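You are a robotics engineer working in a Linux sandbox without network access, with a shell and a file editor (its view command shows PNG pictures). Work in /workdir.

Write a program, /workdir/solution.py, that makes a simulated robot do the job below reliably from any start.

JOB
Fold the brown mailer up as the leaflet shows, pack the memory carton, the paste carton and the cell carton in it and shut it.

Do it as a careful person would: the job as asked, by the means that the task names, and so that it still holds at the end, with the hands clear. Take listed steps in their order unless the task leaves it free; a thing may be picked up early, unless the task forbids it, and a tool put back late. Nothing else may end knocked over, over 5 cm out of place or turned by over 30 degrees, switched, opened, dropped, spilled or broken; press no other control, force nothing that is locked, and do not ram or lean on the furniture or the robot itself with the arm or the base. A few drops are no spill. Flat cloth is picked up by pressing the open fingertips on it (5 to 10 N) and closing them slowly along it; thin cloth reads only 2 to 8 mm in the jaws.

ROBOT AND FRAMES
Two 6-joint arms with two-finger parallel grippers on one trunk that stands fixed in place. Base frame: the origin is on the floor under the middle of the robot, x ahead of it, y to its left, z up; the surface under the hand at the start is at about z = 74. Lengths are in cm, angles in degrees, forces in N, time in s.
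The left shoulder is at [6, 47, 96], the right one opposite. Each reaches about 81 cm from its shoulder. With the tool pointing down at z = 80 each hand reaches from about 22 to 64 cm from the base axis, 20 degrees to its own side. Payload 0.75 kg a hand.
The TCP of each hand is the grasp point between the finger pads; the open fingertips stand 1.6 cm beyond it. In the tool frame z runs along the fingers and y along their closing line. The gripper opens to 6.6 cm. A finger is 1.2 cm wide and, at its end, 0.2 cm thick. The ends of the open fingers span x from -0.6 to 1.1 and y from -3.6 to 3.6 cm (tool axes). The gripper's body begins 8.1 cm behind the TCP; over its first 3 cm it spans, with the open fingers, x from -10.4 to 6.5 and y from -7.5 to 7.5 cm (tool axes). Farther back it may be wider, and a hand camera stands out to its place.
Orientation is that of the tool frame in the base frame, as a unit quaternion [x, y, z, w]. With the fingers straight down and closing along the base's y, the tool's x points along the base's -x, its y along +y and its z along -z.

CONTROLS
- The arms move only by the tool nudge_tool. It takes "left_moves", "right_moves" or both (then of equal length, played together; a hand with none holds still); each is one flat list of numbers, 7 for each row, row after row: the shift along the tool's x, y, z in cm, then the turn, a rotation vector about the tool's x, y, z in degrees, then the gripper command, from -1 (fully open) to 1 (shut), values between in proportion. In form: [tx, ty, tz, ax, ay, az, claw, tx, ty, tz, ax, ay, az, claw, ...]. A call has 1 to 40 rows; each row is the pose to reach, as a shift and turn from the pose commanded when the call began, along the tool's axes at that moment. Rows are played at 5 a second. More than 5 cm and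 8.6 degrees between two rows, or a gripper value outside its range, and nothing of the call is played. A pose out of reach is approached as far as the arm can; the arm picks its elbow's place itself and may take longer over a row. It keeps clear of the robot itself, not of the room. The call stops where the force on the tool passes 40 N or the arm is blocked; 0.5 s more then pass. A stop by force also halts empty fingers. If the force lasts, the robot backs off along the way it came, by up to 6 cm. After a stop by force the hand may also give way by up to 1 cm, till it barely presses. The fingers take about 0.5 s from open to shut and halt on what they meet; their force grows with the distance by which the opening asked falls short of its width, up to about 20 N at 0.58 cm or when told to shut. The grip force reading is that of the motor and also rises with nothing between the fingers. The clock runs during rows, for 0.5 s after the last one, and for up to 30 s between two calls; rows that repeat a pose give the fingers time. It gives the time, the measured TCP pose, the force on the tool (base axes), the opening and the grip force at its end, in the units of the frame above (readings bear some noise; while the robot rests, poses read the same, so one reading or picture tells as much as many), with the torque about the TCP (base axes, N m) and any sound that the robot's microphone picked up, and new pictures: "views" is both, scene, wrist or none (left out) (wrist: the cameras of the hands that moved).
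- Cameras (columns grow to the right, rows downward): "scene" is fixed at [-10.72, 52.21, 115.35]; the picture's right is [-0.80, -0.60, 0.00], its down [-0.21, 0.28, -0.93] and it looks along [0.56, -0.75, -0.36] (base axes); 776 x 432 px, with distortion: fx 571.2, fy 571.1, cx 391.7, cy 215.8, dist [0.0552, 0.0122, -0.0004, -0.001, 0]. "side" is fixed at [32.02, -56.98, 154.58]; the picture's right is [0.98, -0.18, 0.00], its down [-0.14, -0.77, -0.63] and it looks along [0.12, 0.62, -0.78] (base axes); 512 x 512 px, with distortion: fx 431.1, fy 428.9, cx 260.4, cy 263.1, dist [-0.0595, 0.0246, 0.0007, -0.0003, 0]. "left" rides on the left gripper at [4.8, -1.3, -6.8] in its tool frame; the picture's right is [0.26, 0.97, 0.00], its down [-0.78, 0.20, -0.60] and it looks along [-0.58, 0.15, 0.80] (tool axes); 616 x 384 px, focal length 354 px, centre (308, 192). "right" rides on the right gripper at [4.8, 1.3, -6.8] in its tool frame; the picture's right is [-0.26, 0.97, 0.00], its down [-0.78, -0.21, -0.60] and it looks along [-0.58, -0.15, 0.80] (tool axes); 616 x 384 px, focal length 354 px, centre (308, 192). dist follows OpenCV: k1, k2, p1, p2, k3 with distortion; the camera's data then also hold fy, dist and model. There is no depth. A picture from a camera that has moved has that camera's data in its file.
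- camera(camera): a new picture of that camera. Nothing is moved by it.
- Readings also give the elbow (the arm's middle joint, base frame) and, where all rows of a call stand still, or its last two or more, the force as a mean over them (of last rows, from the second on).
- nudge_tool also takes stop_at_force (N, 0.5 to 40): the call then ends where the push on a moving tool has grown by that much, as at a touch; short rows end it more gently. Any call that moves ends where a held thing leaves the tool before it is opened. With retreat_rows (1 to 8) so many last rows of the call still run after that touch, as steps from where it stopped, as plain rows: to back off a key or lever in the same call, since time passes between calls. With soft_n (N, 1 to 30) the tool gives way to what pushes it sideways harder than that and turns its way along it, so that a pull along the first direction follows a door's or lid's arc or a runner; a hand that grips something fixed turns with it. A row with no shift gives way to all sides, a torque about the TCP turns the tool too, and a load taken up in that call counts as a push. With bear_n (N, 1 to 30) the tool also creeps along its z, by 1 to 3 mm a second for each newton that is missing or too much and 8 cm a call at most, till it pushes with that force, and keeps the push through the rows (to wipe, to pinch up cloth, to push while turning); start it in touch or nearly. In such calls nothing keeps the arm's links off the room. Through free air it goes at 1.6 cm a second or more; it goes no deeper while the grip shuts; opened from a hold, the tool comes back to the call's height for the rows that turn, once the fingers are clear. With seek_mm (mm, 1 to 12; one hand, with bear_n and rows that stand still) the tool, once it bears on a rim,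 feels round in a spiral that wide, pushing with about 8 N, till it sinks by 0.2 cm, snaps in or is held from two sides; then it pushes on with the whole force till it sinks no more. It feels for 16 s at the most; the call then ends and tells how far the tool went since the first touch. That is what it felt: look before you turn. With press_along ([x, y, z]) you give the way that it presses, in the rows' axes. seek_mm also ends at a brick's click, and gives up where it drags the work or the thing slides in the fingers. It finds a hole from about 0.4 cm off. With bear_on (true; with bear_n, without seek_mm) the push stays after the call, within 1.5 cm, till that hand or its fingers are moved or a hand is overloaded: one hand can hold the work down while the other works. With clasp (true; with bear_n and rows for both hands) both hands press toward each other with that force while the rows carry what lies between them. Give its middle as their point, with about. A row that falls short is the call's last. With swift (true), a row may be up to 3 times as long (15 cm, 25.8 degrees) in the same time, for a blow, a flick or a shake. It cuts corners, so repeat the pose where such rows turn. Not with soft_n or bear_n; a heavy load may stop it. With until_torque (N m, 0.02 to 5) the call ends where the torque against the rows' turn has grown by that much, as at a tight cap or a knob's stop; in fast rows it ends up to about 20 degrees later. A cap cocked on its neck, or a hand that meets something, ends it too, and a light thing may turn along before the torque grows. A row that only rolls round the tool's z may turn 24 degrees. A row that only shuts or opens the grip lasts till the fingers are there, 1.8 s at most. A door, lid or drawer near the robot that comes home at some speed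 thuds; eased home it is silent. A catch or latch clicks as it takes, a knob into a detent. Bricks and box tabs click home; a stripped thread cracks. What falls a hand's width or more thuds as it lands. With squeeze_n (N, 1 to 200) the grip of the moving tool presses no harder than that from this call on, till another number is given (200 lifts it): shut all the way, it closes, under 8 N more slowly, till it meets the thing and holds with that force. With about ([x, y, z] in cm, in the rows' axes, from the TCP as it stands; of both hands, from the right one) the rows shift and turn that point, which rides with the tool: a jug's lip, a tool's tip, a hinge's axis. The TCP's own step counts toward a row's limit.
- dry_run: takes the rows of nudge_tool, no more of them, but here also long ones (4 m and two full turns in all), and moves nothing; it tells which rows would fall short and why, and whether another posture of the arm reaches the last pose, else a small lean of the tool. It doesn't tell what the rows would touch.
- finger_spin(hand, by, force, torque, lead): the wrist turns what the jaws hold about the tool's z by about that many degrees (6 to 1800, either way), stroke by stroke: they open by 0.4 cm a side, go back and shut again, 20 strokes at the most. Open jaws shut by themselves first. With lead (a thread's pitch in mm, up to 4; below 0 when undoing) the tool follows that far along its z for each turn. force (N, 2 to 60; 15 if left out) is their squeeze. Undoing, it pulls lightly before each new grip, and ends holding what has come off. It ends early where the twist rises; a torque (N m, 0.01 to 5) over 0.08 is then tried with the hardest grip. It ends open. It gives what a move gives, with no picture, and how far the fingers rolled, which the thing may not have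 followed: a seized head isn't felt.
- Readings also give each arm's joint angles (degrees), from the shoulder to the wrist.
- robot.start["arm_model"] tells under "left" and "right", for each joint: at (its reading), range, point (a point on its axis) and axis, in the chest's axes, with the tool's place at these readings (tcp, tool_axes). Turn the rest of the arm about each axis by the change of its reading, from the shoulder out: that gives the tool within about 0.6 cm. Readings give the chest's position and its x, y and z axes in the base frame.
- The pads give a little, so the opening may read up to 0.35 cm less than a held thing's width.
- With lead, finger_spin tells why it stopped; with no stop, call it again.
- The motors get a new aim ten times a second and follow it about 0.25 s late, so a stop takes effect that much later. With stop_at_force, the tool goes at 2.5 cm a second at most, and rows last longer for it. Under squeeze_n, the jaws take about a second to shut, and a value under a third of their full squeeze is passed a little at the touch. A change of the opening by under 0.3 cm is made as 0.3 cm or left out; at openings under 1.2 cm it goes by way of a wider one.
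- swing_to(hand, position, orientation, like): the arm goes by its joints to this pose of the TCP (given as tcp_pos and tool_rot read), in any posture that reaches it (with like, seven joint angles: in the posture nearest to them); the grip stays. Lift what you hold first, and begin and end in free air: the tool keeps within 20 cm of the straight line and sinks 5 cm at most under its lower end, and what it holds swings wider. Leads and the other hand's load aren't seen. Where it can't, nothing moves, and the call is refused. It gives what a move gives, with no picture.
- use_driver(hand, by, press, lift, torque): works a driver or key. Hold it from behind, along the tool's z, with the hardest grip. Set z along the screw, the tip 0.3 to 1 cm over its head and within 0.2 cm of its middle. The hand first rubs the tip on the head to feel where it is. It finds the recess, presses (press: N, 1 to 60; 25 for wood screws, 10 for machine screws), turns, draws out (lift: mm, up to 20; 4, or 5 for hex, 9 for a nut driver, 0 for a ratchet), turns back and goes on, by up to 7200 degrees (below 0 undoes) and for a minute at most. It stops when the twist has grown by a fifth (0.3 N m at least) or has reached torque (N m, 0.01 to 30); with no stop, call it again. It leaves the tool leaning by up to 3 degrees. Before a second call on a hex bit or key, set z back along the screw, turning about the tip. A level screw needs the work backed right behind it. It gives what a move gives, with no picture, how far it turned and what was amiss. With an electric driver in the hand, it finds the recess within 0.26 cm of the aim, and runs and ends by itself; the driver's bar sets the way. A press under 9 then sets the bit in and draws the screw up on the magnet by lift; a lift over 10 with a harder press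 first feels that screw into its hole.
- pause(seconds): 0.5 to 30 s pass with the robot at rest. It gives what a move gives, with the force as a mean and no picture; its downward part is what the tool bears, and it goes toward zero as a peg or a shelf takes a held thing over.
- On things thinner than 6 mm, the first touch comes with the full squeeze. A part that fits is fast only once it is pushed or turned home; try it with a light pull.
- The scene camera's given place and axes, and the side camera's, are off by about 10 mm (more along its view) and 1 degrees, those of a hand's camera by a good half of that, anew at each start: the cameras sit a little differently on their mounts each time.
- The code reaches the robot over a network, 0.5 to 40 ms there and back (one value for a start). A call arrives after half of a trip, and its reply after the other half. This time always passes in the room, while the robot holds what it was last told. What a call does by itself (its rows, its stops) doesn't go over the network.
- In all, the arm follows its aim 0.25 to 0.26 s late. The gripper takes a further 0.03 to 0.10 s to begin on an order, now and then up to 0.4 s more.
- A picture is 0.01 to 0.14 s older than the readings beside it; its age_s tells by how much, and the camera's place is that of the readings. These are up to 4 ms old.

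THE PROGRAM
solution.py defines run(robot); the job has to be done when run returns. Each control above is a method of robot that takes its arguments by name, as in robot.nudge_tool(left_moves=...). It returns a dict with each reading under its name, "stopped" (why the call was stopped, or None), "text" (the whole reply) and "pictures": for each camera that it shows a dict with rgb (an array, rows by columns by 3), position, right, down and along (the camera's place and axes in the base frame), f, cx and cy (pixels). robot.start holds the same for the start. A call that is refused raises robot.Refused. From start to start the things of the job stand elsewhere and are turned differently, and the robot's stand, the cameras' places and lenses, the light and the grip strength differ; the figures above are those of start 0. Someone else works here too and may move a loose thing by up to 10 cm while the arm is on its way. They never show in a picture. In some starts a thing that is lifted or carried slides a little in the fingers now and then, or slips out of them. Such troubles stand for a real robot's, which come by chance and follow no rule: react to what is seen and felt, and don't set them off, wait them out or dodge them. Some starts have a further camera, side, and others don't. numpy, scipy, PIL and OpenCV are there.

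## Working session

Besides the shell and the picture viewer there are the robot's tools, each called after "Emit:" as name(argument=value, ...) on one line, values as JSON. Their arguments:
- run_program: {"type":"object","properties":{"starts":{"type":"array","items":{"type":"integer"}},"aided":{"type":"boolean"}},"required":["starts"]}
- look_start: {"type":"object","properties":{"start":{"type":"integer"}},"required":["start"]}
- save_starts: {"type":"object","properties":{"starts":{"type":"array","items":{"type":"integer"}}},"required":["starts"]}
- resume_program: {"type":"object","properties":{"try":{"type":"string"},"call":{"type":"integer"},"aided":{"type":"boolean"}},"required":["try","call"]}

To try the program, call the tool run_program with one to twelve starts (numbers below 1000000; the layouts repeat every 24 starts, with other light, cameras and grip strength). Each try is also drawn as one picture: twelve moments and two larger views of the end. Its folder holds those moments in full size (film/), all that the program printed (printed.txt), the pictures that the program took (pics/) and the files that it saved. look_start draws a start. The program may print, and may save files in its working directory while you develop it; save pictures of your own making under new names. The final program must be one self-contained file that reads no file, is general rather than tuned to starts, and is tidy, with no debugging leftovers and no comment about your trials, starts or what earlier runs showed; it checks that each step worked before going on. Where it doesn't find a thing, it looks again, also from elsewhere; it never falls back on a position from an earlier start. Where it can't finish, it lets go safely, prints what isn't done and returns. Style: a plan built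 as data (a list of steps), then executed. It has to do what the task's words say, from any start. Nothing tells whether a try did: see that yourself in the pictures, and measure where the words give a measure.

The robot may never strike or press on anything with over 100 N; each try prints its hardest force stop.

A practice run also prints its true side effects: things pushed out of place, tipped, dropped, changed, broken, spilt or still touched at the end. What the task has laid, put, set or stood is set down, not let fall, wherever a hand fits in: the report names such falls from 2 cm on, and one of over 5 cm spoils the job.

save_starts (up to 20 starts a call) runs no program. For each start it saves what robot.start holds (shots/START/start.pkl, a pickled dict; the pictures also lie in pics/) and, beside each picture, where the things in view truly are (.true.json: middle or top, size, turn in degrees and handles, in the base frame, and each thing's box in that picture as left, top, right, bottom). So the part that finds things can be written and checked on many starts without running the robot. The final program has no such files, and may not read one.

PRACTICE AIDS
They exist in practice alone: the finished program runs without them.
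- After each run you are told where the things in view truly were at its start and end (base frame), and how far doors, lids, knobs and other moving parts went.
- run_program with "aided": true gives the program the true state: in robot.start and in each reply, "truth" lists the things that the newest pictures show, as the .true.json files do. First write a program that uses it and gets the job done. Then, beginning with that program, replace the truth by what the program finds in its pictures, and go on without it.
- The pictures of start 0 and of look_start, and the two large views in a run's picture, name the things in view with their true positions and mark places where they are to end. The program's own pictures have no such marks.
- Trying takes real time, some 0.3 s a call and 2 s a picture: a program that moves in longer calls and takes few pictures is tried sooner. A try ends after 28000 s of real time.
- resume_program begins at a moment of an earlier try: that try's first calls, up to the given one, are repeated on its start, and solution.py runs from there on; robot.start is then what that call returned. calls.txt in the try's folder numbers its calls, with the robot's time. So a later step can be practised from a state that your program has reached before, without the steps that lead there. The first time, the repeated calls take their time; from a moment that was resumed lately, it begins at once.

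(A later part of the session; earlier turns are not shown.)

```bash
cd /workdir; cat src/model.py src/sight.py
```

```text
# ---------------------------------------------------------------- the things
# The mailer's frame lies on the table under the middle of its floor: x points to the
# lid, y to the left. All outlines are those of the flat blank.

CARD = 0.3
WALL_X, WALL_HEIGHT, LID_LENGTH = 5.15, 6.3, 9.94
SIDE_Y, EAR_Y, WING_Y = 8.82, 8.5, 7.71
TOP_Y, INNER_Y, EDGE_Y = 15.13, 15.82, 21.8


def mirrored(half):
    return half + [(x, -y) for x, y in half[::-1]]


class Face:
    """A flat convex piece of a thing, with points spread along its edges and over it."""

    def __init__(self, outline, thickness, spacing):
        corners = np.array(outline, float)
        sides = np.roll(corners, -1, 0) - corners
        lengths = np.linalg.norm(sides, axis=1)
        normals = sides[:, ::-1] * (1, -1) / lengths[:, None]
        self.normals = normals * np.sign(((corners - corners.mean(0)) * normals).sum(1))[:, None]
        self.limits = (corners * self.normals).sum(1)
        self.thickness = thickness
        self.corners = np.c_[corners, np.full(len(corners), thickness / 2)]
        self.rim, self.outward = np.array([
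            ((*corner + side * along / length, thickness / 2), (*normal, 0))
            for corner, side, length, normal in zip(corners, sides, lengths, self.normals) if length > 0.9
            for along in np.linspace(0.3, length - 0.3, max(2, int(length / spacing)))]).swapaxes(0, 1)
        grid = corners.mean(0) + np.mgrid[-4:5, -4:5].reshape(2, -1).T * 4 * spacing
        grid = grid[self.holds(grid, -0.2)]
        self.spread = np.c_[grid, np.full(len(grid), thickness / 2)]

    def holds(self, points, margin=0.0):
        return (points[:, :2] @ self.normals.T <= self.limits + margin).all(1)


class Thing:
    """Something made of faces. `place` is x, y, turn, lift, pitch and roll."""
    halo = np.zeros((0, 3))

    def __init__(self, name, place):
        self.name = name
        self.place = np.r_[place, np.zeros(6 - len(place))].astype(float)

    @property
    def origin(self):
        return vec(self.place[0], self.place[1], TABLE + self.place[3])

    @property
    def axes(self):
        return rot_z(self.place[2]) @ rot_y(self.place[4]) @ rot_x(self.place[5])

    def point(self, *own):
        return self.origin + self.axes @ own

    def at(self, *place):
        """A likeness of the thing at another place."""
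        other = copy(self)
        Thing.__init__(other, self.name, place)
        return other

    def gather(self, kind):
        """The faces' corners, rim or spread points in the base frame."""
        return np.vstack([getattr(self.faces[name], kind) @ axes.T + shift
                          for name, (axes, shift) in self.frames().items()])

    def pierce(self, eye, points):
        """For rays from the eye through the points: how far along them (1 at the
        point) the first face lies, and that face's normal."""
        first, normal = np.full(len(points), np.inf), np.zeros((len(points), 3))
        for name, (axes, shift) in self.frames().items():
            face, start, way = self.faces[name], (eye - shift) @ axes, (points - eye) @ axes
            far = (face.thickness / 2 - start[2]) / np.where(way[:, 2] == 0, 1e-9, way[:, 2])
            hit = (far > 0) & (far < first) & face.holds(start + way * far[:, None], 0.1)
            first[hit], normal[hit] = far[hit], axes[:, 2]
        return first, normal


def panels():
    """name: (parent, a point of the crease, the way out from it, outline)."""
    table = {
        "floor": (None, (0, 0), (1, 0), mirrored([(-5.15, 8.82), (5.15, 8.82)])),
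        "front wall": ("floor", (-5.15, 0), (-1, 0), mirrored([(-11.37, 8.5), (-5.15, 8.5)])),
        "back wall": ("floor", (5.15, 0), (1, 0), mirrored([(5.15, 8.5), (11.45, 8.5)])),
        "lid": ("back wall", (11.45, 0), (1, 0), mirrored([(11.45, 7.71), (21.39, 7.71)])),
        "tuck": ("lid", (21.39, 0), (1, 0), mirrored([(21.39, 7.22), (25, 7.2), (26.42, 6.62), (27.02, 5.2)]))}
    ear = [(5.5, 8.5), (5.5, 12.6), (5.75, 13.05), (9.6, 13.05), (11.1, 10.7), (11.2, 8.5)]
    for side, s in SIDES.items():
        for name, parent, y, outline in (
                ("front ear", "front wall", EAR_Y, [(-x, y) for x, y in ear]),
                ("back ear", "back wall", EAR_Y, ear),
                ("wing", "lid", WING_Y, [(11.75, 7.71), (11.8, 8.5), (12.3, 9.7), (13.7, 11.4), (16, 13),
                                         (19, 13), (20.72, 7.71)]),
                ("outer wall", "floor", SIDE_Y, [(-5.3, 8.82), (-5.3, 15.13), (5.3, 15.13), (5.3, 8.82)]),
                ("wall top", f"{side} outer wall", TOP_Y,
                 [(-4.95, 15.13), (-4.91, 15.82), (4.91, 15.82), (4.95, 15.13)]),
                ("inner wall", f"{side} wall top", INNER_Y,
                 [(-4.91, 15.82), (-4.6, 21.8), (4.6, 21.8), (4.91, 15.82)])):
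            table[f"{side} {name}"] = (parent, (0, s * y), (0, s), [(x, s * y) for x, y in outline])
    return table


PANELS = panels()
CREASES = list(PANELS)[1:]


class Mailer(Thing):
    """Where the mailer lies, and how far each crease is folded (degrees)."""
    faces = {name: Face(panel[3], CARD, 0.7) for name, panel in PANELS.items()}

    def __init__(self, place, folds=()):
        super().__init__("mailer", place)
        self.folds = {**dict.fromkeys(PANELS, 0.0), **dict(folds)}

    def at(self, *place):
        return Mailer(place, self.folds)

    def folded(self, folds):
        return Mailer(self.place, {**self.folds, **folds})

    def become(self, other):
        self.place[:] = other.place
        self.folds.update(other.folds)

    def holds(self, thing):
        corners = (thing.gather("corners") - self.origin) @ self.axes
        return (np.abs(corners) < (WALL_X + 0.5, SIDE_Y, WALL_HEIGHT)).all()

    def frames(self):
        """For each panel, axes and shift that take points of the flat blank to where it has them."""
        frames = {"floor": (self.axes, self.origin)}
        for name, (parent, crease, out, _) in PANELS.items():
            if parent:
                axes, shift = frames[parent]
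                hinge = vec(*crease, CARD / 2)
                fold = rot_x(out[1] * self.folds[name]) if out[1] else rot_y(-out[0] * self.folds[name])
                frames[name] = axes @ fold, shift + axes @ (hinge - fold @ hinge)
        return frames


# ---------------------------------------------------------------- the cartons

CARTONS = {"memory": vec(8.2, 4.2, 1.6), "paste": vec(9.0, 2.6, 1.8), "cell": vec(5.2, 3.6, 1.6)}


class Carton(Thing):
    """A small box; its frame lies under its middle, with x along its length."""

    def __init__(self, name, place):
        super().__init__(name, place)
        self.shape(CARTONS[name])

    def shape(self, size):
        """Takes the length, width and height that it has as it lies."""
        self.size, self.faces, self.sides = size, {}, {}
        self.halo = np.array([(size / 2 + (2, 2, 0)) * (i, j, 1) for i, j in product((-1, 0, 1), repeat=2) if i or j])
        for k, sign in product(range(3), (1, -1)):
            axes = np.roll(np.eye(3), 2 - k, 1) * (1, sign, sign)
            a, b, depth = np.abs(self.size @ axes) / 2
            self.faces[k, sign] = Face(mirrored([(-a, b), (a, b)]), 0, 0.35)
            self.sides[k, sign] = axes, axes[:, 2] * depth + vec(0, 0, self.size[2] / 2)

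    def frames(self):
        own, origin = self.axes, self.origin
        return {name: (own @ axes, origin + own @ shift) for name, (axes, shift) in self.sides.items()}


# ---------------------------------------------------------------- seeing

# How much a pixel is like a thing, from log(red / green) and log(green / blue):
# the least of some linear measures, about 0 on the table and 1 on the thing.
TINTS = {"mailer": ((2.2, 2.2, -0.3), (3.3, -3.3, 2.2)),
         "memory": ((-2.6, 0, -0.1), (0, 3.3, 0.2)),
         "paste": ((0, -2.6, 0), (-3.3, 0, 0.2)),
         "cell": ((-2.6, 2.6, -0.7), (4, 0, 0.8))}

# In the tool's axes: a finger's edges (y from its pad) and the gripper's boxes.
FINGER_EDGES = np.array([((0.8, 0.26, 1.6), (1.59, 1.74, -2.09)),
                         ((-0.17, 0, 1.6), (-1.49, 0.36, -2.09)),
                         ((-0.17, 0, 1.6), (0.8, 0, 1.6))])
FINGER_HULL = np.array([*product((-0.3, 0.9), (-0.1, 0.4), (1.7,)), *product((-2.9, 2.5), (0, 3.2), (-5.5, -8))])
GRIPPER_BOXES = [np.array(list(product(*box))) for box in (
    ((-3.5, 3.5), (-8, 8), (-8, -11)), ((-4, 4), (-4, 4), (-8, -22)),
    ((3, 7), (-4, 4), (-6.5, -10.5)), ((-12, -3), (-3.5, 3.5), (-10, -15)))]
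CUBE = np.array(list(product((-1, 1), repeat=3)))


class View:
    """One picture. `mount` turns (degrees) and shifts the camera in its own axes,
    from where the robot believes it to where it is."""

    def __init__(self, name, picture, body, mount):
        self.picture, self.mount, self.arm = picture, mount, body.arms.get(name)
        self.given = camera_pose(picture)
        self.focal = vec(picture["f"], picture.get("fy", picture["f"]))
        self.centre = vec(picture["cx"], picture["cy"])
        self.bulge = picture.get("dist", (0, 0))[:2]
        if self.arm:
            tool = self.given[1] @ self.arm.lens[1].T
            self.read = self.arm.read = self.given[0] - tool @ self.arm.lens[0], tool
            self.width = self.arm.width
        self.pixels = cv2.GaussianBlur(picture["rgb"], (0, 0), 0.7)
        self.postures = [(arm, arm.read, arm.width) for arm in body.arms.values()]
        self.cover = self.robot_cover()

    def pose(self):
        eye, axes = self.given
        if self.arm:
            tcp, tool = self.arm.true_pose(self.read)
            carry = tool @ self.read[1].T
            eye, axes = tcp + carry @ (eye - self.read[0]), carry @ axes
        return eye + axes @ self.mount[3:], axes @ rot(self.mount[:3])

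    def project(self, points, pose=None):
        eye, axes = pose or self.pose()
        local = (points - eye) @ axes
        flat = local[..., :2] / np.maximum(local[..., 2:], 0.5)
        square = np.minimum((flat ** 2).sum(-1, keepdims=True), 1.5)
        return flat * (1 + square * (self.bulge[0] + square * self.bulge[1])) * self.focal + self.centre

    def robot_cover(self):
        """For each pixel, how near the robot itself may be there."""
        pose, hulls = self.pose(), []
        for arm, read, width in self.postures:
            tcp, axes = arm.true_pose(read)
            parts = [FINGER_HULL * (1, s, 1) + (0, s * width / 2, 0) for s in (1, -1)]
            parts = [tcp + part @ axes.T for part in parts + GRIPPER_BOXES * (arm is not self.arm)]
            if arm is not self.arm:
                joints = forward(arm.side, inverse(arm.side, *read), jacobian=True)[1]
                parts += [np.vstack([joints[k] + 4 * CUBE, joints[k + 1] + 4 * CUBE]) for k in (1, 2)]
            hulls += [(np.linalg.norm(part - pose[0], axis=1).min(), self.project(part, pose).clip(-2e4, 2e4))
                      for part in parts if ((part - pose[0]) @ pose[1][:, 2]).max() > 1]
        cover = np.full(self.pixels.shape[:2], np.inf, np.float32)
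        for distance, corners in sorted(hulls, key=lambda hull: -hull[0]):
            cv2.fillConvexPoly(cover, cv2.convexHull(corners.astype(np.int32)), float(distance))
        return cv2.erode(cover, np.ones((7, 7)))

    def colours(self):
        """Logarithms of the brightness, of red / green and of green / blue."""
        red, green, blue = np.log(self.pixels.astype(np.float32) + 10).transpose(2, 0, 1)
        return (red + green + blue) / 3, red - green, green - blue

    def layer(self, name, far=1000):
        """The likeness to a thing, or "light"; not a number where the robot is nearer than `far`."""
        light, a, b = self.colours()
        if name != "light":
            light = np.minimum(*(i * a + j * b + k for i, j, k in TINTS[name])).clip(-0.3, 1.5)
        return np.where(self.cover < far, np.nan, light)


def read_off(layer, pixels, order=1):
    return map_coordinates(layer, [pixels[..., 1], pixels[..., 0]], order=order, cval=np.nan)


def find_steps(layer, pixels, normals, reach, signed=True):
    """Looks along each normal, `reach` pixels either way, for the layer's best step
    down. Gives its place along the normal, and its height (nan where unseen)."""
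    stride = np.maximum(reach / 12, 0.5)
    line = pixels[:, None] + normals[:, None] * (np.arange(-15, 16) * stride[:, None])[..., None]
    values = read_off(layer, line)
    steps, places = values[:, :-6] - values[:, 6:], np.arange(-12, 13)
    unseen = np.isnan(steps[:, 10:15]).any(1)
    steps = np.nan_to_num(steps if signed else np.abs(steps))
    best = np.argmax(steps * np.exp(-(places * stride[:, None] / reach[:, None]) ** 2), 1)
    height = steps[np.arange(len(best)), best]
    weight = (steps - 0.6 * height[:, None]).clip(0) * (np.abs(places - places[best, None]) < 6)
    return (weight * places).sum(1) / (weight.sum(1) + 1e-9) * stride, np.where(unseen, np.nan, height)


class Sighting:
    """The edges of a thing in one view; `others` are things that may hide it."""
    doubt = 0.2

    def __init__(self, view, thing, others=()):
        self.view, self.thing, self.others = view, thing, others
        far = np.linalg.norm(thing.gather("corners") - view.pose()[0], axis=1).max() - 3
        self.tint, self.light = view.layer(thing.name, far), view.layer("light", far)
        self.depends = [thing.place, getattr(thing, "folds", None), view.mount]
        self.depends += [view.arm.offset, view.arm.shift] if view.arm else []

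    def points(self):
        return self.thing.gather("rim")[self.chosen] + self.margin

    def predict(self):
        """Picks the rim points that are in sight, and the way across the edge at each."""
        thing, eye = self.thing, self.view.pose()[0]
        frames = thing.frames()
        points = thing.gather("rim")
        names = np.repeat(np.arange(len(frames)), [len(thing.faces[name].rim) for name in frames])
        normal = np.array([axes[:, 2] for axes, _ in frames.values()])[names]
        outward = np.vstack([thing.faces[name].outward @ axes.T for name, (axes, _) in frames.items()])
        far = np.linalg.norm(points - eye, axis=1)
        across = np.cross(np.cross(normal, outward), points - eye)
        across *= (np.sign((across * outward).sum(1)) / (np.linalg.norm(across, axis=1) + 1e-9))[:, None]
        front = np.min([other.pierce(eye, points)[0] for other in (thing, *self.others)], 0)
        behind, its_normal = thing.pierce(eye, points + 0.45 * across)
        outer = np.isinf(behind)
        unlike = (np.abs((normal * its_normal).sum(1)) < 0.85) | ((behind - 1) * far > 2.5)
        chosen = ((front - 1) * far > -0.3) & (outer | unlike & isinstance(thing, Mailer))
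        away = ((points - eye) * outward).sum(1) > 0
        lift = np.sign((normal * across).sum(1)) * away * CARD / 2 * isinstance(thing, Mailer)
        self.chosen, self.margin = chosen, (normal * lift[:, None])[chosen]
        self.across, self.outer, self.face = across[chosen], outer[chosen], names[chosen]

    def steps(self, reach):
        place, height = find_steps(self.tint, self.pixels, self.normals, reach)
        inner, rise = find_steps(self.light, self.pixels, self.normals, reach, signed=False)
        return np.where(self.outer, place, inner), np.where(self.outer, height / 0.3, rise / 0.12)

    def match(self, reach):
        """Finds each edge within `reach` cm of where it is expected. Points that
        crowd together in the picture share their weight."""
        self.predict()
        points, pose = self.points(), self.view.pose()
        self.pixels = self.view.project(points, pose)
        slope = (self.view.project(points + 0.05 * self.across, pose) - self.pixels) / 0.05
        self.scale = np.linalg.norm(slope, axis=1).clip(0.1)
        self.normals = slope / self.scale[:, None]
        self.place, self.strength = self.steps(np.maximum(reach * self.scale, 2.5))
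        self.strength[(points - pose[0]) @ pose[1][:, 2] < 3] = np.nan
        self.found = self.strength > 1
        self.target = (self.pixels * self.normals).sum(1) + self.place
        self.weight = 1 / np.exp(-cdist(self.pixels, self.pixels, "sqeuclidean") / 16).sum(1)
        self.noise = np.hypot(1.2, self.doubt * self.scale) * np.where(self.outer, 1, 2)
        self.slack = np.maximum(0.6, reach * self.scale / self.noise / 3)[self.found]

    def misses(self):
        miss = (self.view.project(self.points()) * self.normals).sum(1) - self.target
        return (miss / self.noise)[self.found]

    def votes(self):
        """For each edge point in sight, from 1 where the picture has it to -1 where not."""
        self.match(2 * self.doubt)
        near = np.exp(-(self.place / np.hypot(2, 1.5 * self.doubt * self.scale)) ** 2)
        return np.nan_to_num(self.strength.clip(0, 2) * near - 1) * self.weight


class FingerSighting(Sighting):
    """A hand's own fingers in its camera: they tell how the camera sits."""
    doubt = 0.0

    def __init__(self, view):
        self.view, self.depends = view, [view.mount]
        self.light = -view.colours()[0]
        rim, way = [], []
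        for s, (a, b) in product((1, -1), FINGER_EDGES):
            along = np.linspace(0.1, 0.9, int(2 + 4 * np.linalg.norm(b - a)))[:, None]
            rim.append((a + (b - a) * along + (0, view.width / 2, 0)) * (1, s, 1))
            way.append(np.tile((b - a) * (1, s, 1), (len(along), 1)))
        self.rim, self.way = np.vstack(rim), np.vstack(way)
        self.middle = np.sign(self.rim * (0, 1, 0)) * (view.width / 2 + 0.3) + (0.25, 0, -0.5)
        self.outer = np.ones(len(self.rim), bool)

    def points(self):
        tcp, axes = self.view.arm.true_pose(self.view.read)
        return tcp + self.rim @ axes.T

    def predict(self):
        axes = self.view.arm.true_pose(self.view.read)[1]
        across = np.cross(self.way @ axes.T, self.points() - self.view.pose()[0])
        sign = np.sign((across * ((self.rim - self.middle) @ axes.T)).sum(1))
        self.across = across * (sign / np.linalg.norm(across, axis=1))[:, None]

    def steps(self, reach):
        place, height = find_steps(self.light, self.pixels, self.normals, reach)
        return place, height / 0.2


def unknown(values, spreads, keys=None, expected=None):
    """Names entries of an array or dict as open to fitting, within about `spreads`."""
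    keys = range(len(spreads)) if keys is None else keys
    return [(values, key, values[key] if expected is None else expected, spread)
            for key, spread in zip(keys, spreads)]


def adjust(sightings, unknowns, reaches):
    """Changes the unknowns, in place, till the edges lie where the pictures have
    them. Gives how uncertain each one remains."""
    firm = np.array([spread for *_, spread in unknowns], float) ** -2
    for reach in reaches:
        for sighting in sightings:
            sighting.match(reach)
        for _ in range(2):
            curvature = np.diag(firm)
            slope = firm * [values[key] - expected for values, key, expected, _ in unknowns]
            for sighting in sightings:
                misses = sighting.misses()
                rates = np.zeros((len(unknowns), len(misses)))
                for rate, (values, key, *_) in zip(rates, unknowns):
                    if len(misses) and any(values is used for used in sighting.depends):
                        values[key] += 0.01
                        rate[:] = (sighting.misses() - misses) / 0.01
                        values[key] -= 0.01
                weighted = rates * sighting.weight[sighting.found] * 0.36 / (sighting.slack ** 2 + misses ** 2)
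                curvature += weighted @ rates.T
                slope += weighted @ misses
            for (values, key, *_), change in zip(unknowns, np.linalg.solve(curvature, slope)):
                values[key] -= change
    return np.sqrt(np.diag(np.linalg.inv(curvature)))


def agreement(sightings):
    return sum(sighting.votes().sum() for sighting in sightings)


def share(sightings):
    """Which part of the outline that should be in sight is there in the pictures."""
    votes = np.concatenate([sighting.votes()[sighting.outer & np.isfinite(sighting.strength)]
                            for sighting in sightings])
    return (np.sum(votes > 0) + 2) / (len(votes) + 6)


def adjust_from(starts, sightings, unknowns, reaches):
    """Adjusts from each of several starts, given as changes of the first unknowns,
    and keeps what agrees best with the pictures."""
    def put(numbers):
        for (values, key, *_), number in zip(unknowns, numbers):
            values[key] = number

    first, results = vec(*(values[key] for values, key, *_ in unknowns)), []
    for start in starts:
        put(first + np.pad(start, (0, len(first) - len(start))))
        adjust(sightings, unknowns, reaches)
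        results.append((agreement(sightings), [values[key] for values, key, *_ in unknowns]))
    put(max(results)[1])


def search(thing, views, xs, ys, turns):
    """Puts the thing at the place, among those given, where the pictures show most
    of its colour on it and least around it. Gives that place's score."""
    grid = np.stack(np.meshgrid(xs, ys, thing.origin[2], indexing="ij"), -1)
    inside = (thing.gather("spread") - thing.origin) @ rot_z(thing.place[2])
    scores = np.zeros((len(turns), len(xs), len(ys)))
    for view in views:
        tint, pose = (view.layer(thing.name) / 0.8).clip(0, 1), view.pose()
        for score, turn in zip(scores, turns):
            on, off = (np.nan_to_num(read_off(tint, view.project(grid + points @ rot_z(turn).T, pose), 0) - even)
                       .sum(2) / max(len(points), 1) for points, even in ((inside, 0.5), (thing.halo, 0)))
            score += (on - off + cv2.dilate(on - off, np.ones((3, 3)))) / 2
    turn, i, j = np.unravel_index(scores.argmax(), scores.shape)
    thing.place[:] = xs[i], ys[j], turns[turn], 0, 0, 0
    return scores
```

```bash
cd /workdir; cat src/bench.py src/layout.py
```

```text
# ---------------------------------------------------------------- the bench

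# Where the mailer's floor lies best for both arms.
WORK = vec(41, -10, 0)

# Poses of a left hand about that place: its tip and its aim.
SURVEY = (((-2, 23, 24), (0, 5, 180)), ((-5, 25, 24), (180, 20, 180)), ((-2, 17, 15), (-90, 28, 180)),
          ((-4, 15, 14), (-100, 36, 150)), ((-2, 21, 19), (-90, 10, 90)), ((4, 21, 22), (-80, 25, 25)))
STAND_BY = ((-4, 21, 18), (-95, 27, 140))


def frame_at(place, side):
    """Axes on the table, mirrored so that y points to that hand's side."""
    return Frame(vec(*place[:2], TABLE), rot_z(place[2]) * (1, SIDES[side], 1))


def stand_by_pose(side):
    """Where a hand is out of the way and sees its side of the mailer."""
    tip, angles = STAND_BY
    return frame_at(WORK, side)(tip, aim(*angles), OPEN)


def near(place, goal, slack=1.0):
    return np.hypot(*place[:2] - goal[:2]) < 1.3 * slack and abs(wrap(place[2] - goal[2])) < 4 * slack


class Bench:
    """What is known of the things on the table, and the means to look at them."""

    def __init__(self, robot):
        self.body = Body(robot)
        self.mounts = {name: np.zeros(6) for name in robot.start["pictures"]}
        self.mailer = Mailer(WORK)
        self.cartons = {name: Carton(name, WORK) for name in CARTONS}
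        self.table = self.tables = self.flat_place = self.holder = None
        self.clutter = np.zeros(CELLS.shape[:2], bool)
        self.gauges, self.blanks, self.outcomes = [], [], [{}]
        self.locked, self.laid, self.lost, self.barred = set(), set(), set(), set()

    @property
    def folds(self):
        return self.mailer.folds

    def view(self, name):
        reply = self.body.robot.camera(camera=name)
        return View(name, reply["pictures"][name], self.body, self.mounts[name])

    def stand_by(self, *sides):
        self.body.swing(dwell=3, **{side: stand_by_pose(side) for side in sides})

    def step_aside(self, side):
        """Leaves the whole table to the other hand."""
        self.body.swing(**{side: frame_at((0, 0, 0), side)((36, 40, 24), aim(-90, 15, 140), OPEN)})

    def survey(self):
        """Pictures of the table from the fixed cameras and from several places with each hand."""
        views = []
        for tip, angles in SURVEY:
            self.body.swing(dwell=3, **{side: frame_at(WORK, side)(tip, aim(*angles), OPEN) for side in SIDES})
            views += [self.view(name) for name in (SIDES if views else self.mounts)]
        self.stand_by(*SIDES)
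        return views + [self.view(side) for side in SIDES]

    def find_mounts(self, views):
        """Learns from the fingers in the pictures how each hand's camera sits."""
        self.gauges, self.blanks = [], []
        for side in SIDES:
            fingers = [FingerSighting(view) for view in views if view.arm is self.body[side]][1:4]
            unknowns = unknown(self.mounts[side], (0.5, 0.5, 0.8, 0.5, 0.5, 0.5), (3, 4, 5, 0, 1, 2), 0)
            adjust_from(0.6 * CUBE, fingers, unknowns, (1, 1, 0.6, 0.4, 0.25, 0.15, 0.1, 0.1))
            self.gauges += fingers
        for view in views:
            view.cover = view.robot_cover()

    def calibrate(self, views, reaches):
        """Fits the arms' and cameras' errors to pictures of the flat blank. True if all then agree."""
        blanks = self.blanks + [self.mailer.at(*self.mailer.place[:3])]
        sightings = [Sighting(view, blanks[-1], self.cartons.values()) for view in views]
        unknowns = [entry for blank in blanks for entry in unknown(blank.place, (9, 9, 20))]
        for name, mount in self.mounts.items():
            unknowns += unknown(mount, (0.5,) * 5 + (0.8,) if name in SIDES else (1,) * 5 + (1.5,), expected=0)
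        for arm in self.body.arms.values():
            unknowns += unknown(arm.offset, (0.7, 0.7, 0.7, 3, 3, 3), expected=0)
            unknowns += unknown(arm.shift, (0.7, 0.7, 0.2), expected=0)
        adjust(self.gauges + sightings, unknowns, reaches)
        for arm in self.body.arms.values():
            arm.goal = arm.now()
        self.mailer.place[:] = blanks[-1].place
        sound = sum(share([sighting]) < 0.5 for sighting in sightings) < 3
        if sound:
            self.gauges, self.blanks = self.gauges + sightings, blanks
        return sound

    def find_carton(self, name, views, centre=WORK, span=50):
        """Seeks a carton within `span` of a place: lying flat, on its side, or askew on something.
        True if its edges are there."""
        carton, steps = self.cartons[name], np.arange(-span, span, 1.5)
        xs, ys, flat = centre[0] + steps, centre[1] + steps, CARTONS[name]
        fits = [(0.5, carton.place.copy(), carton.size)]
        carton.shape(flat)
        search(carton, views, xs[(xs > 18) & (xs < 80)], ys, np.arange(0, 180, 22.5))
        start, attitudes = carton.place.copy(), [(flat, (), 0), (flat[[0, 2, 1]], (), 0.1)]
        if (np.abs((carton.origin - self.mailer.origin) @ self.mailer.axes)[:2] < (9, 12)).all():
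            attitudes.append((flat, (3, 30, 30), 0.05))
        for size, askew, doubt in attitudes:
            carton.shape(size)
            carton.place[:] = start
            seen = self.fit_carton(name, views, (0, 45, 90, 135), (40, 3, 3, *askew))
            if carton.gather("corners")[:, 2].min() > TABLE - 0.7:
                fits.append((seen - doubt, carton.place.copy(), size))
        seen, carton.place[:], size = max(fits, key=lambda fit: fit[0])
        carton.shape(size)
        return seen > 0.5

    def fit_carton(self, name, views, turns=(0,), spreads=(40, 3, 3), reaches=(2, 1.5, 1, 0.7, 0.5, 0.3)):
        """Fits a carton to the pictures, and gives the part of its outline that they show."""
        carton = self.cartons[name]
        others = [self.mailer] + [other for other in self.cartons.values() if other is not carton]
        sightings = [Sighting(view, carton, others) for view in views]
        adjust_from(np.c_[list(turns)], sightings, unknown(carton.place, spreads, (2, 0, 1, 3, 4, 5)), reaches)
        return share(sightings)

    def look_at_carton(self, name, side):
        """Brings a carton's place up to date, and looks about for it where it isn't plainly there."""
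        carton, views = self.cartons[name], [self.view(side)]
        before = carton.place.copy()
        if self.fit_carton(name, views) > 0.7:
            return
        carton.place[:] = before
        views += [self.view(camera) for camera in self.mounts if camera != side]
        if not self.find_carton(name, views, before, 15):
            self.lost.add(name)
            raise Failed(f"the {name} carton isn't in sight")

    def look_at_load(self, name, side):
        """Sees how a carton sits in the fingers."""
        if self.fit_carton(name, [self.view(side)], spreads=(3, 1, 1, 0.7, 8, 2)) < 0.5:
            raise Failed(f"the {name} carton doesn't sit well in the fingers")

    def inspect(self, cameras=None):
        """Brings the mailer's place and folds up to date."""
        self.track([self.view(name) for name in cameras or self.mounts])

    def seek_mailer(self):
        try:
            self.inspect()
        except Failed:
            self.track(self.survey())

    def confirm(self, *sides):
        """A last look before a hand touches the mailer."""
        before = self.mailer.place.copy()
        self.inspect((*sides, "scene"))
        if not near(self.mailer.place, before):
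            raise Failed("the mailer has been moved")

    def track(self, views):
        """Fits the mailer to the pictures, from each of the states in which the last stroke may have left it."""
        mailer, before, outcomes = self.mailer, self.mailer.folded({}), self.outcomes
        sightings = [Sighting(view, mailer, self.cartons.values()) for view in views]
        fits = [self.fit_mailer(sightings, before, outcome) for outcome in outcomes]
        if max(fit[1] for fit in fits) < 0.7:
            steps, moved = np.arange(-14, 14.1, 2), before.folded(outcomes[0])
            search(moved, views, before.place[0] + steps, before.place[1] + steps, before.place[2] + 5 * steps)
            fits += [self.fit_mailer(sightings, before.at(*moved.place), outcome) for outcome in outcomes]
        _, seen, best = max(fits, key=lambda fit: fit[0] + 3 * (fit is fits[0]))
        mailer.become(best if seen > 0.5 else before)
        if seen <= 0.5:
            raise Failed("the mailer isn't where it should be")
        self.outcomes = [{}]
        self.take_along(before)

    def take_along(self, before):
        """The cartons that the mailer held where it was before have gone with it."""
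        for carton in filter(before.holds, self.cartons.values()):
            carton.place[:2] = self.mailer.point(*(carton.origin - before.origin) @ before.axes)[:2]
            carton.place[2] += self.mailer.place[2] - before.place[2]

    def fit_mailer(self, sightings, start, outcome):
        """Gives how well the fit agrees with the pictures, which part of its outline they show, and the fit."""
        mailer = self.mailer
        mailer.become(start.folded(outcome))
        loose = [name for name in CREASES if name in outcome or mailer.folds[name] and not self.fixed(name)]
        unknowns = unknown(mailer.place, (3, 3, 10))
        unknowns += unknown(mailer.folds, [8 if name in outcome else 3 for name in loose], loose)
        adjust(sightings, unknowns, (3, 2, 1.5, 1, 0.7, 0.5, 0.4))
        mailer.folds["lid"] = min(mailer.folds["lid"], 92)
        return agreement(sightings), share(sightings), mailer.folded({})

    def lock(self, side):
        self.locked.add(side)
        self.outcomes = [{}]
        self.folds.update({crease: 90.0 for crease in CREASES if self.fixed(crease) or crease == "back wall"})

    def fixed(self, crease):
        """Whether the crease is part of a side wall that has been locked."""
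        side, panel = (crease + " ").split(" ", 1)
        return side in self.locked and "wing" not in panel


# ---------------------------------------------------------------- room on the table
# Maps are arrays over CELLS, the table's plane in steps of GRAIN.

GRAIN = 0.5
CELLS = np.stack(np.meshgrid(np.arange(8, 92, GRAIN), np.arange(-72, 44, GRAIN), TABLE, indexing="ij"), -1)[:, :, 0]

# Half the size of the strips about the mailer's floor in which the hands come down low.
HANDS_ROOM = np.array([(10, 28, 0), (13.5, 9, 0)])

# The fingers as three boxes in the tool's axes: half their width, their thickness, where they begin, their length.
FINGER_TIERS = ((1, 0.9, 0, 1.6), (1.7, 1.9, -2.5, 2.5), (3, 2.8, -8, 5.5))


def grown(area, margin):
    return cv2.distanceTransform((~area).astype(np.uint8), cv2.DIST_L2, 5) * GRAIN <= margin


def covered(*outlines):
    """The cells within any of these convex outlines."""
    area = np.zeros(CELLS.shape[:2], np.uint8)
    for outline in outlines:
        corners = np.rint((outline - CELLS[0, 0])[:, 1::-1] / GRAIN).astype(np.int32)
        cv2.fillConvexPoly(area, cv2.convexHull(corners), 1)
    return area > 0


def footprint(thing):
    return covered(*(thing.faces[name].corners @ axes.T + shift for name, (axes, shift) in thing.frames().items()))


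def from_above(view, taken, tops):
    """A picture laid on the table's plane: its colours, and how well it shows each cell."""
    (eye, axes), pixels = view.pose(), view.project(CELLS)
    layers = np.array([read_off(cv2.GaussianBlur(layer, (0, 0), 1.2), pixels) for layer in view.colours()])
    hidden = covered(*(eye + (top - eye) * (TABLE - eye[2]) / (top[:, 2:] - eye[2]) for top in tops))
    seen = np.isfinite(read_off(view.layer("light"), pixels)) & ((CELLS - eye) @ axes[:, 2] > 3)
    seen &= ~grown(taken | hidden, 1.8)
    return layers * vec(1, 2, 2)[:, None, None], seen * (eye[2] - TABLE) / np.linalg.norm(CELLS - eye, axis=2) ** 3


def straight_edge(plans, axis, start, way, band):
    """Where, from `start` on along x or y, a line first runs right across the band."""
    steps = count = 0
    for layers, weight in plans:
        slope = np.gradient(layers, axis=axis + 1).clip(-0.1, 0.1)
        used = (weight > 0) & band & np.isfinite(slope[0])
        steps += np.linalg.norm(np.where(used, slope, 0).sum(2 - axis), axis=0)
        count += used.sum(1 - axis)
    beyond = (CELLS[..., axis].mean(1 - axis) - start) * way
    return start + way * (min(beyond[(beyond > 0) & (steps > 0.03 * (count + 20))], default=1) + GRAIN)


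def even_cells(plans, seeds):
    """Where most pictures show the colour that they have at the seeds, and no edge."""
    even, total = np.zeros((2, *seeds.shape))
    for layers, weight in plans:
        if np.count_nonzero(weight[seeds]) > 60:
            layers = layers - np.median(layers[:, seeds & (weight > 0)], 1)[:, None, None]
            edge = np.linalg.norm(np.hypot(*np.gradient(layers, axis=(1, 2))), axis=0) > 0.035
            alike = (np.abs(layers[0]) < 0.5) & (np.hypot(*layers[1:]) < 0.16) & ~grown(edge, 0.5)
            even, total = even + weight * alike, total + weight
    return ~grown(even <= 0.7 * total, 0.5)


def joined(area, seeds):
    """The pieces of an area that hold some of the seeds."""
    pieces = cv2.connectedComponents(area.astype(np.uint8), connectivity=4)[1]
    return area & (np.bincount(pieces[seeds], minlength=pieces.max() + 1) > 12)[pieces]


def bare_tables(views, mailer, cartons):
    """The free top of the table that the things lie on, and that of the table next to it."""
    tops = [carton.gather("corners") for carton in cartons]
    taken, x, y = footprint(mailer) | covered(*tops), CELLS[..., 0], CELLS[..., 1]
    plans, among = [from_above(view, taken, tops) for view in views], np.vstack([*tops, mailer.origin])
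    low, high = among.min(0) + 1, among.max(0) - 1
    front = straight_edge(plans, 0, low[0], -1, (y > low[1] - 15) & (y < high[1]))
    right, left = (straight_edge(plans, 1, start, way, (x > front + 3) & (x < front + 33))
                   for start, way in ((low[1], -1), (high[1], 1)))
    within = (x > front) & (y > right) & (y < left)
    seeds = within & grown(taken, 6)
    table = within & (grown(joined(within & even_cells(plans, seeds), seeds), 1.2) | grown(taken, 3))
    seeds = (np.abs(y - right + 4) < 1.2) & (x > front + 8) & (x < front + 45)
    beside = joined(even_cells(plans, seeds), seeds) & (x > front + 2) & (y < right)
    return table, ~grown(~grown(table | grown(beside, 1.2), 2.5), 2.5)


def within_reach(side, radius):
    return np.linalg.norm((CELLS - shoulder(side))[..., :2], axis=2) < radius


def look_up(area, points):
    index = np.rint((points[..., :2] - CELLS[0, 0, :2]) / GRAIN).astype(int).clip(0, np.array(area.shape) - 1)
    return area[index[..., 0], index[..., 1]]


def laid_out(points, places):
    """Points of a thing's own frame, for each of many places (x, y, turn) of the thing."""
    c, s = cos(places[..., 2:3]), sin(places[..., 2:3])
    return np.stack([places[..., :1] + c * points[:, 0] - s * points[:, 1],
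                     places[..., 1:2] + s * points[:, 0] + c * points[:, 1]], -1)


def outline(thing):
    return thing.at(0, 0, 0).gather("corners")


def hindrance(bench, *things):
    """How deep each cell lies in something that the blank must not run into.
    Over the table's near edge and over its left one it may hang."""
    cells = CELLS[bench.table]
    beside = (CELLS[..., 0] < cells[:, 0].min() + 4) | (CELLS[..., 1] > cells[:, 1].max() - 4)
    free = (bench.tables | beside | grown(footprint(bench.blanks[0]), 1.5)) & (CELLS[..., 0] > 13)
    for thing in things:
        free &= ~footprint(thing)
    return cv2.distanceTransform(grown(~free, 1.2).astype(np.uint8), cv2.DIST_L2, 5) * GRAIN


def flat_place(bench):
    """Where to start folding: as near to the best place as there is room for the blank and the hands."""
    depth, sides = hindrance(bench), HANDS_ROOM[0] * CUBE
    places = WORK + np.array(list(product(np.arange(-5.5, 0.1, 0.5), range(-4, 1), [0])))
    cost = 0.05 * np.linalg.norm(places - WORK, axis=1) + 0.3 * look_up(depth, laid_out(sides, places)).max(1)
    cost += look_up(depth, laid_out(outline(bench.mailer), places)).max(1)
    cost += (CELLS[bench.table][:, 0].min() + 9.5 - places[:, 0]).clip(0)
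    return places[np.argmin(cost)]


def steering_poses(side, start, end, both, lean):
    """Fingertips that rest on the blank and go with it from one place to another.
    They keep off the slits beside the wings, in which they would stick."""
    out = rot_z(-(start[2] + end[2]) / 2)[:, 1] * SIDES[side]
    spot = vec(1.5, 0, 0) + out * (11 - 5 * max(out[0], 0) * abs(out[1])) if both else vec(4, 0, 0)
    tips = laid_out(spot[None], np.linspace(start, end, 6))[:, 0]
    return [Hand(vec(*tip, TABLE + 0.35), aim(-75 * SIDES[side], lean, 180)) for tip in tips]


def next_stage(bench, start, goal, depth):
    """A short move of the blank toward its goal that runs into nothing and that
    the hands can make. Turning it takes both hands; shifting it, one."""
    way = vec(*goal[:2] - start[:2], wrap(goal[2] - start[2]))
    shifts = [way[:2] * 15 / max(15, np.linalg.norm(way[:2])), *product(np.arange(-12, 13, 2), repeat=2)]
    moves = np.array([(*shift, way[2].clip(-limit, limit)) for shift in shifts for limit in (0, 15, 30, 50)])
    passed = start + moves * np.linspace(0.2, 1, 5)[:, None, None]
    cost = np.hypot(*(way - moves)[:, :2].T) + 0.4 * np.abs(way - moves)[:, 2]
    corners = outline(bench.mailer)
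    cost += 8 * (look_up(depth, laid_out(corners, passed)).max(2)
                 - look_up(depth, laid_out(corners, goal)).max() - 0.5).clip(0).mean(0)
    for move in moves[np.argsort(cost, kind="stable")]:
        for sides in (SIDES, ["right"], ["left"])[:1 if move[2] else 3]:
            poses = {side: partial(steering_poses, side, start, start + move, len(sides) > 1) for side in sides}
            try:
                return start + move, {side: poses[side](*bench.body.choose(side, poses[side], (33, 45)))
                                      for side in sides}
            except Unreachable:
                continue
    raise Failed("the blank is out of reach")


def work_area(bench):
    """The cells that the blank passes over on its way and that the hands need for folding it."""
    route, depth = [bench.mailer.place[:3]], hindrance(bench)
    while len(route) < 9 and not near(route[-1], bench.flat_place):
        route.append(next_stage(bench, route[-1], bench.flat_place, depth)[0])
    places = [place for a, b in zip(route, route[1:] + [bench.flat_place])
              for place in np.linspace(a, b - (0, 0, b[2] - a[2] - wrap(b[2] - a[2])), 8)]
    blank = grown(np.any([footprint(bench.mailer.at(*place)) for place in places], 0), 1.5)
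    return blank | covered(*(np.vstack([place + CUBE * size for place in (bench.flat_place, WORK)])
                             for size in HANDS_ROOM))


def free_places(carton, area, turns):
    """Places at which the carton lies wholly within the area."""
    places = np.array([(*cell[:2], turn) for cell in CELLS[::3, ::3][area[::3, ::3]] for turn in turns]).reshape(-1, 3)
    return places[look_up(area, laid_out(carton.at(0, 0, 0).gather("rim")[::4], places)).all(1)]


def clearance(hands, points, load=0.0):
    """How far the hand, with a flat load of this length in its jaws, stays from the points."""
    least = np.inf
    for hand in hands:
        fingers = [vec(x, hand.width / 2 + y, 1) * ((-1, -1, z), (1, 1, z + length)) for x, y, z, length in FINGER_TIERS]
        boxes = np.array(fingers + [box[[0, -1]] for box in GRIPPER_BOXES])
        local, off = (points - hand.tcp) @ hand.axes, points - hand.tip
        gaps = np.linalg.norm(local - local.clip(boxes.min(1)[:, None], boxes.max(1)[:, None]), axis=2).min(0)
        if load:
            gaps = np.minimum(gaps, np.maximum(np.hypot(*off[:, :2].T) - load / 2 - 0.5, np.abs(off[:, 2] - 0.55) - 0.9))
        least = min(least, gaps.min(initial=np.inf))
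    return least
```

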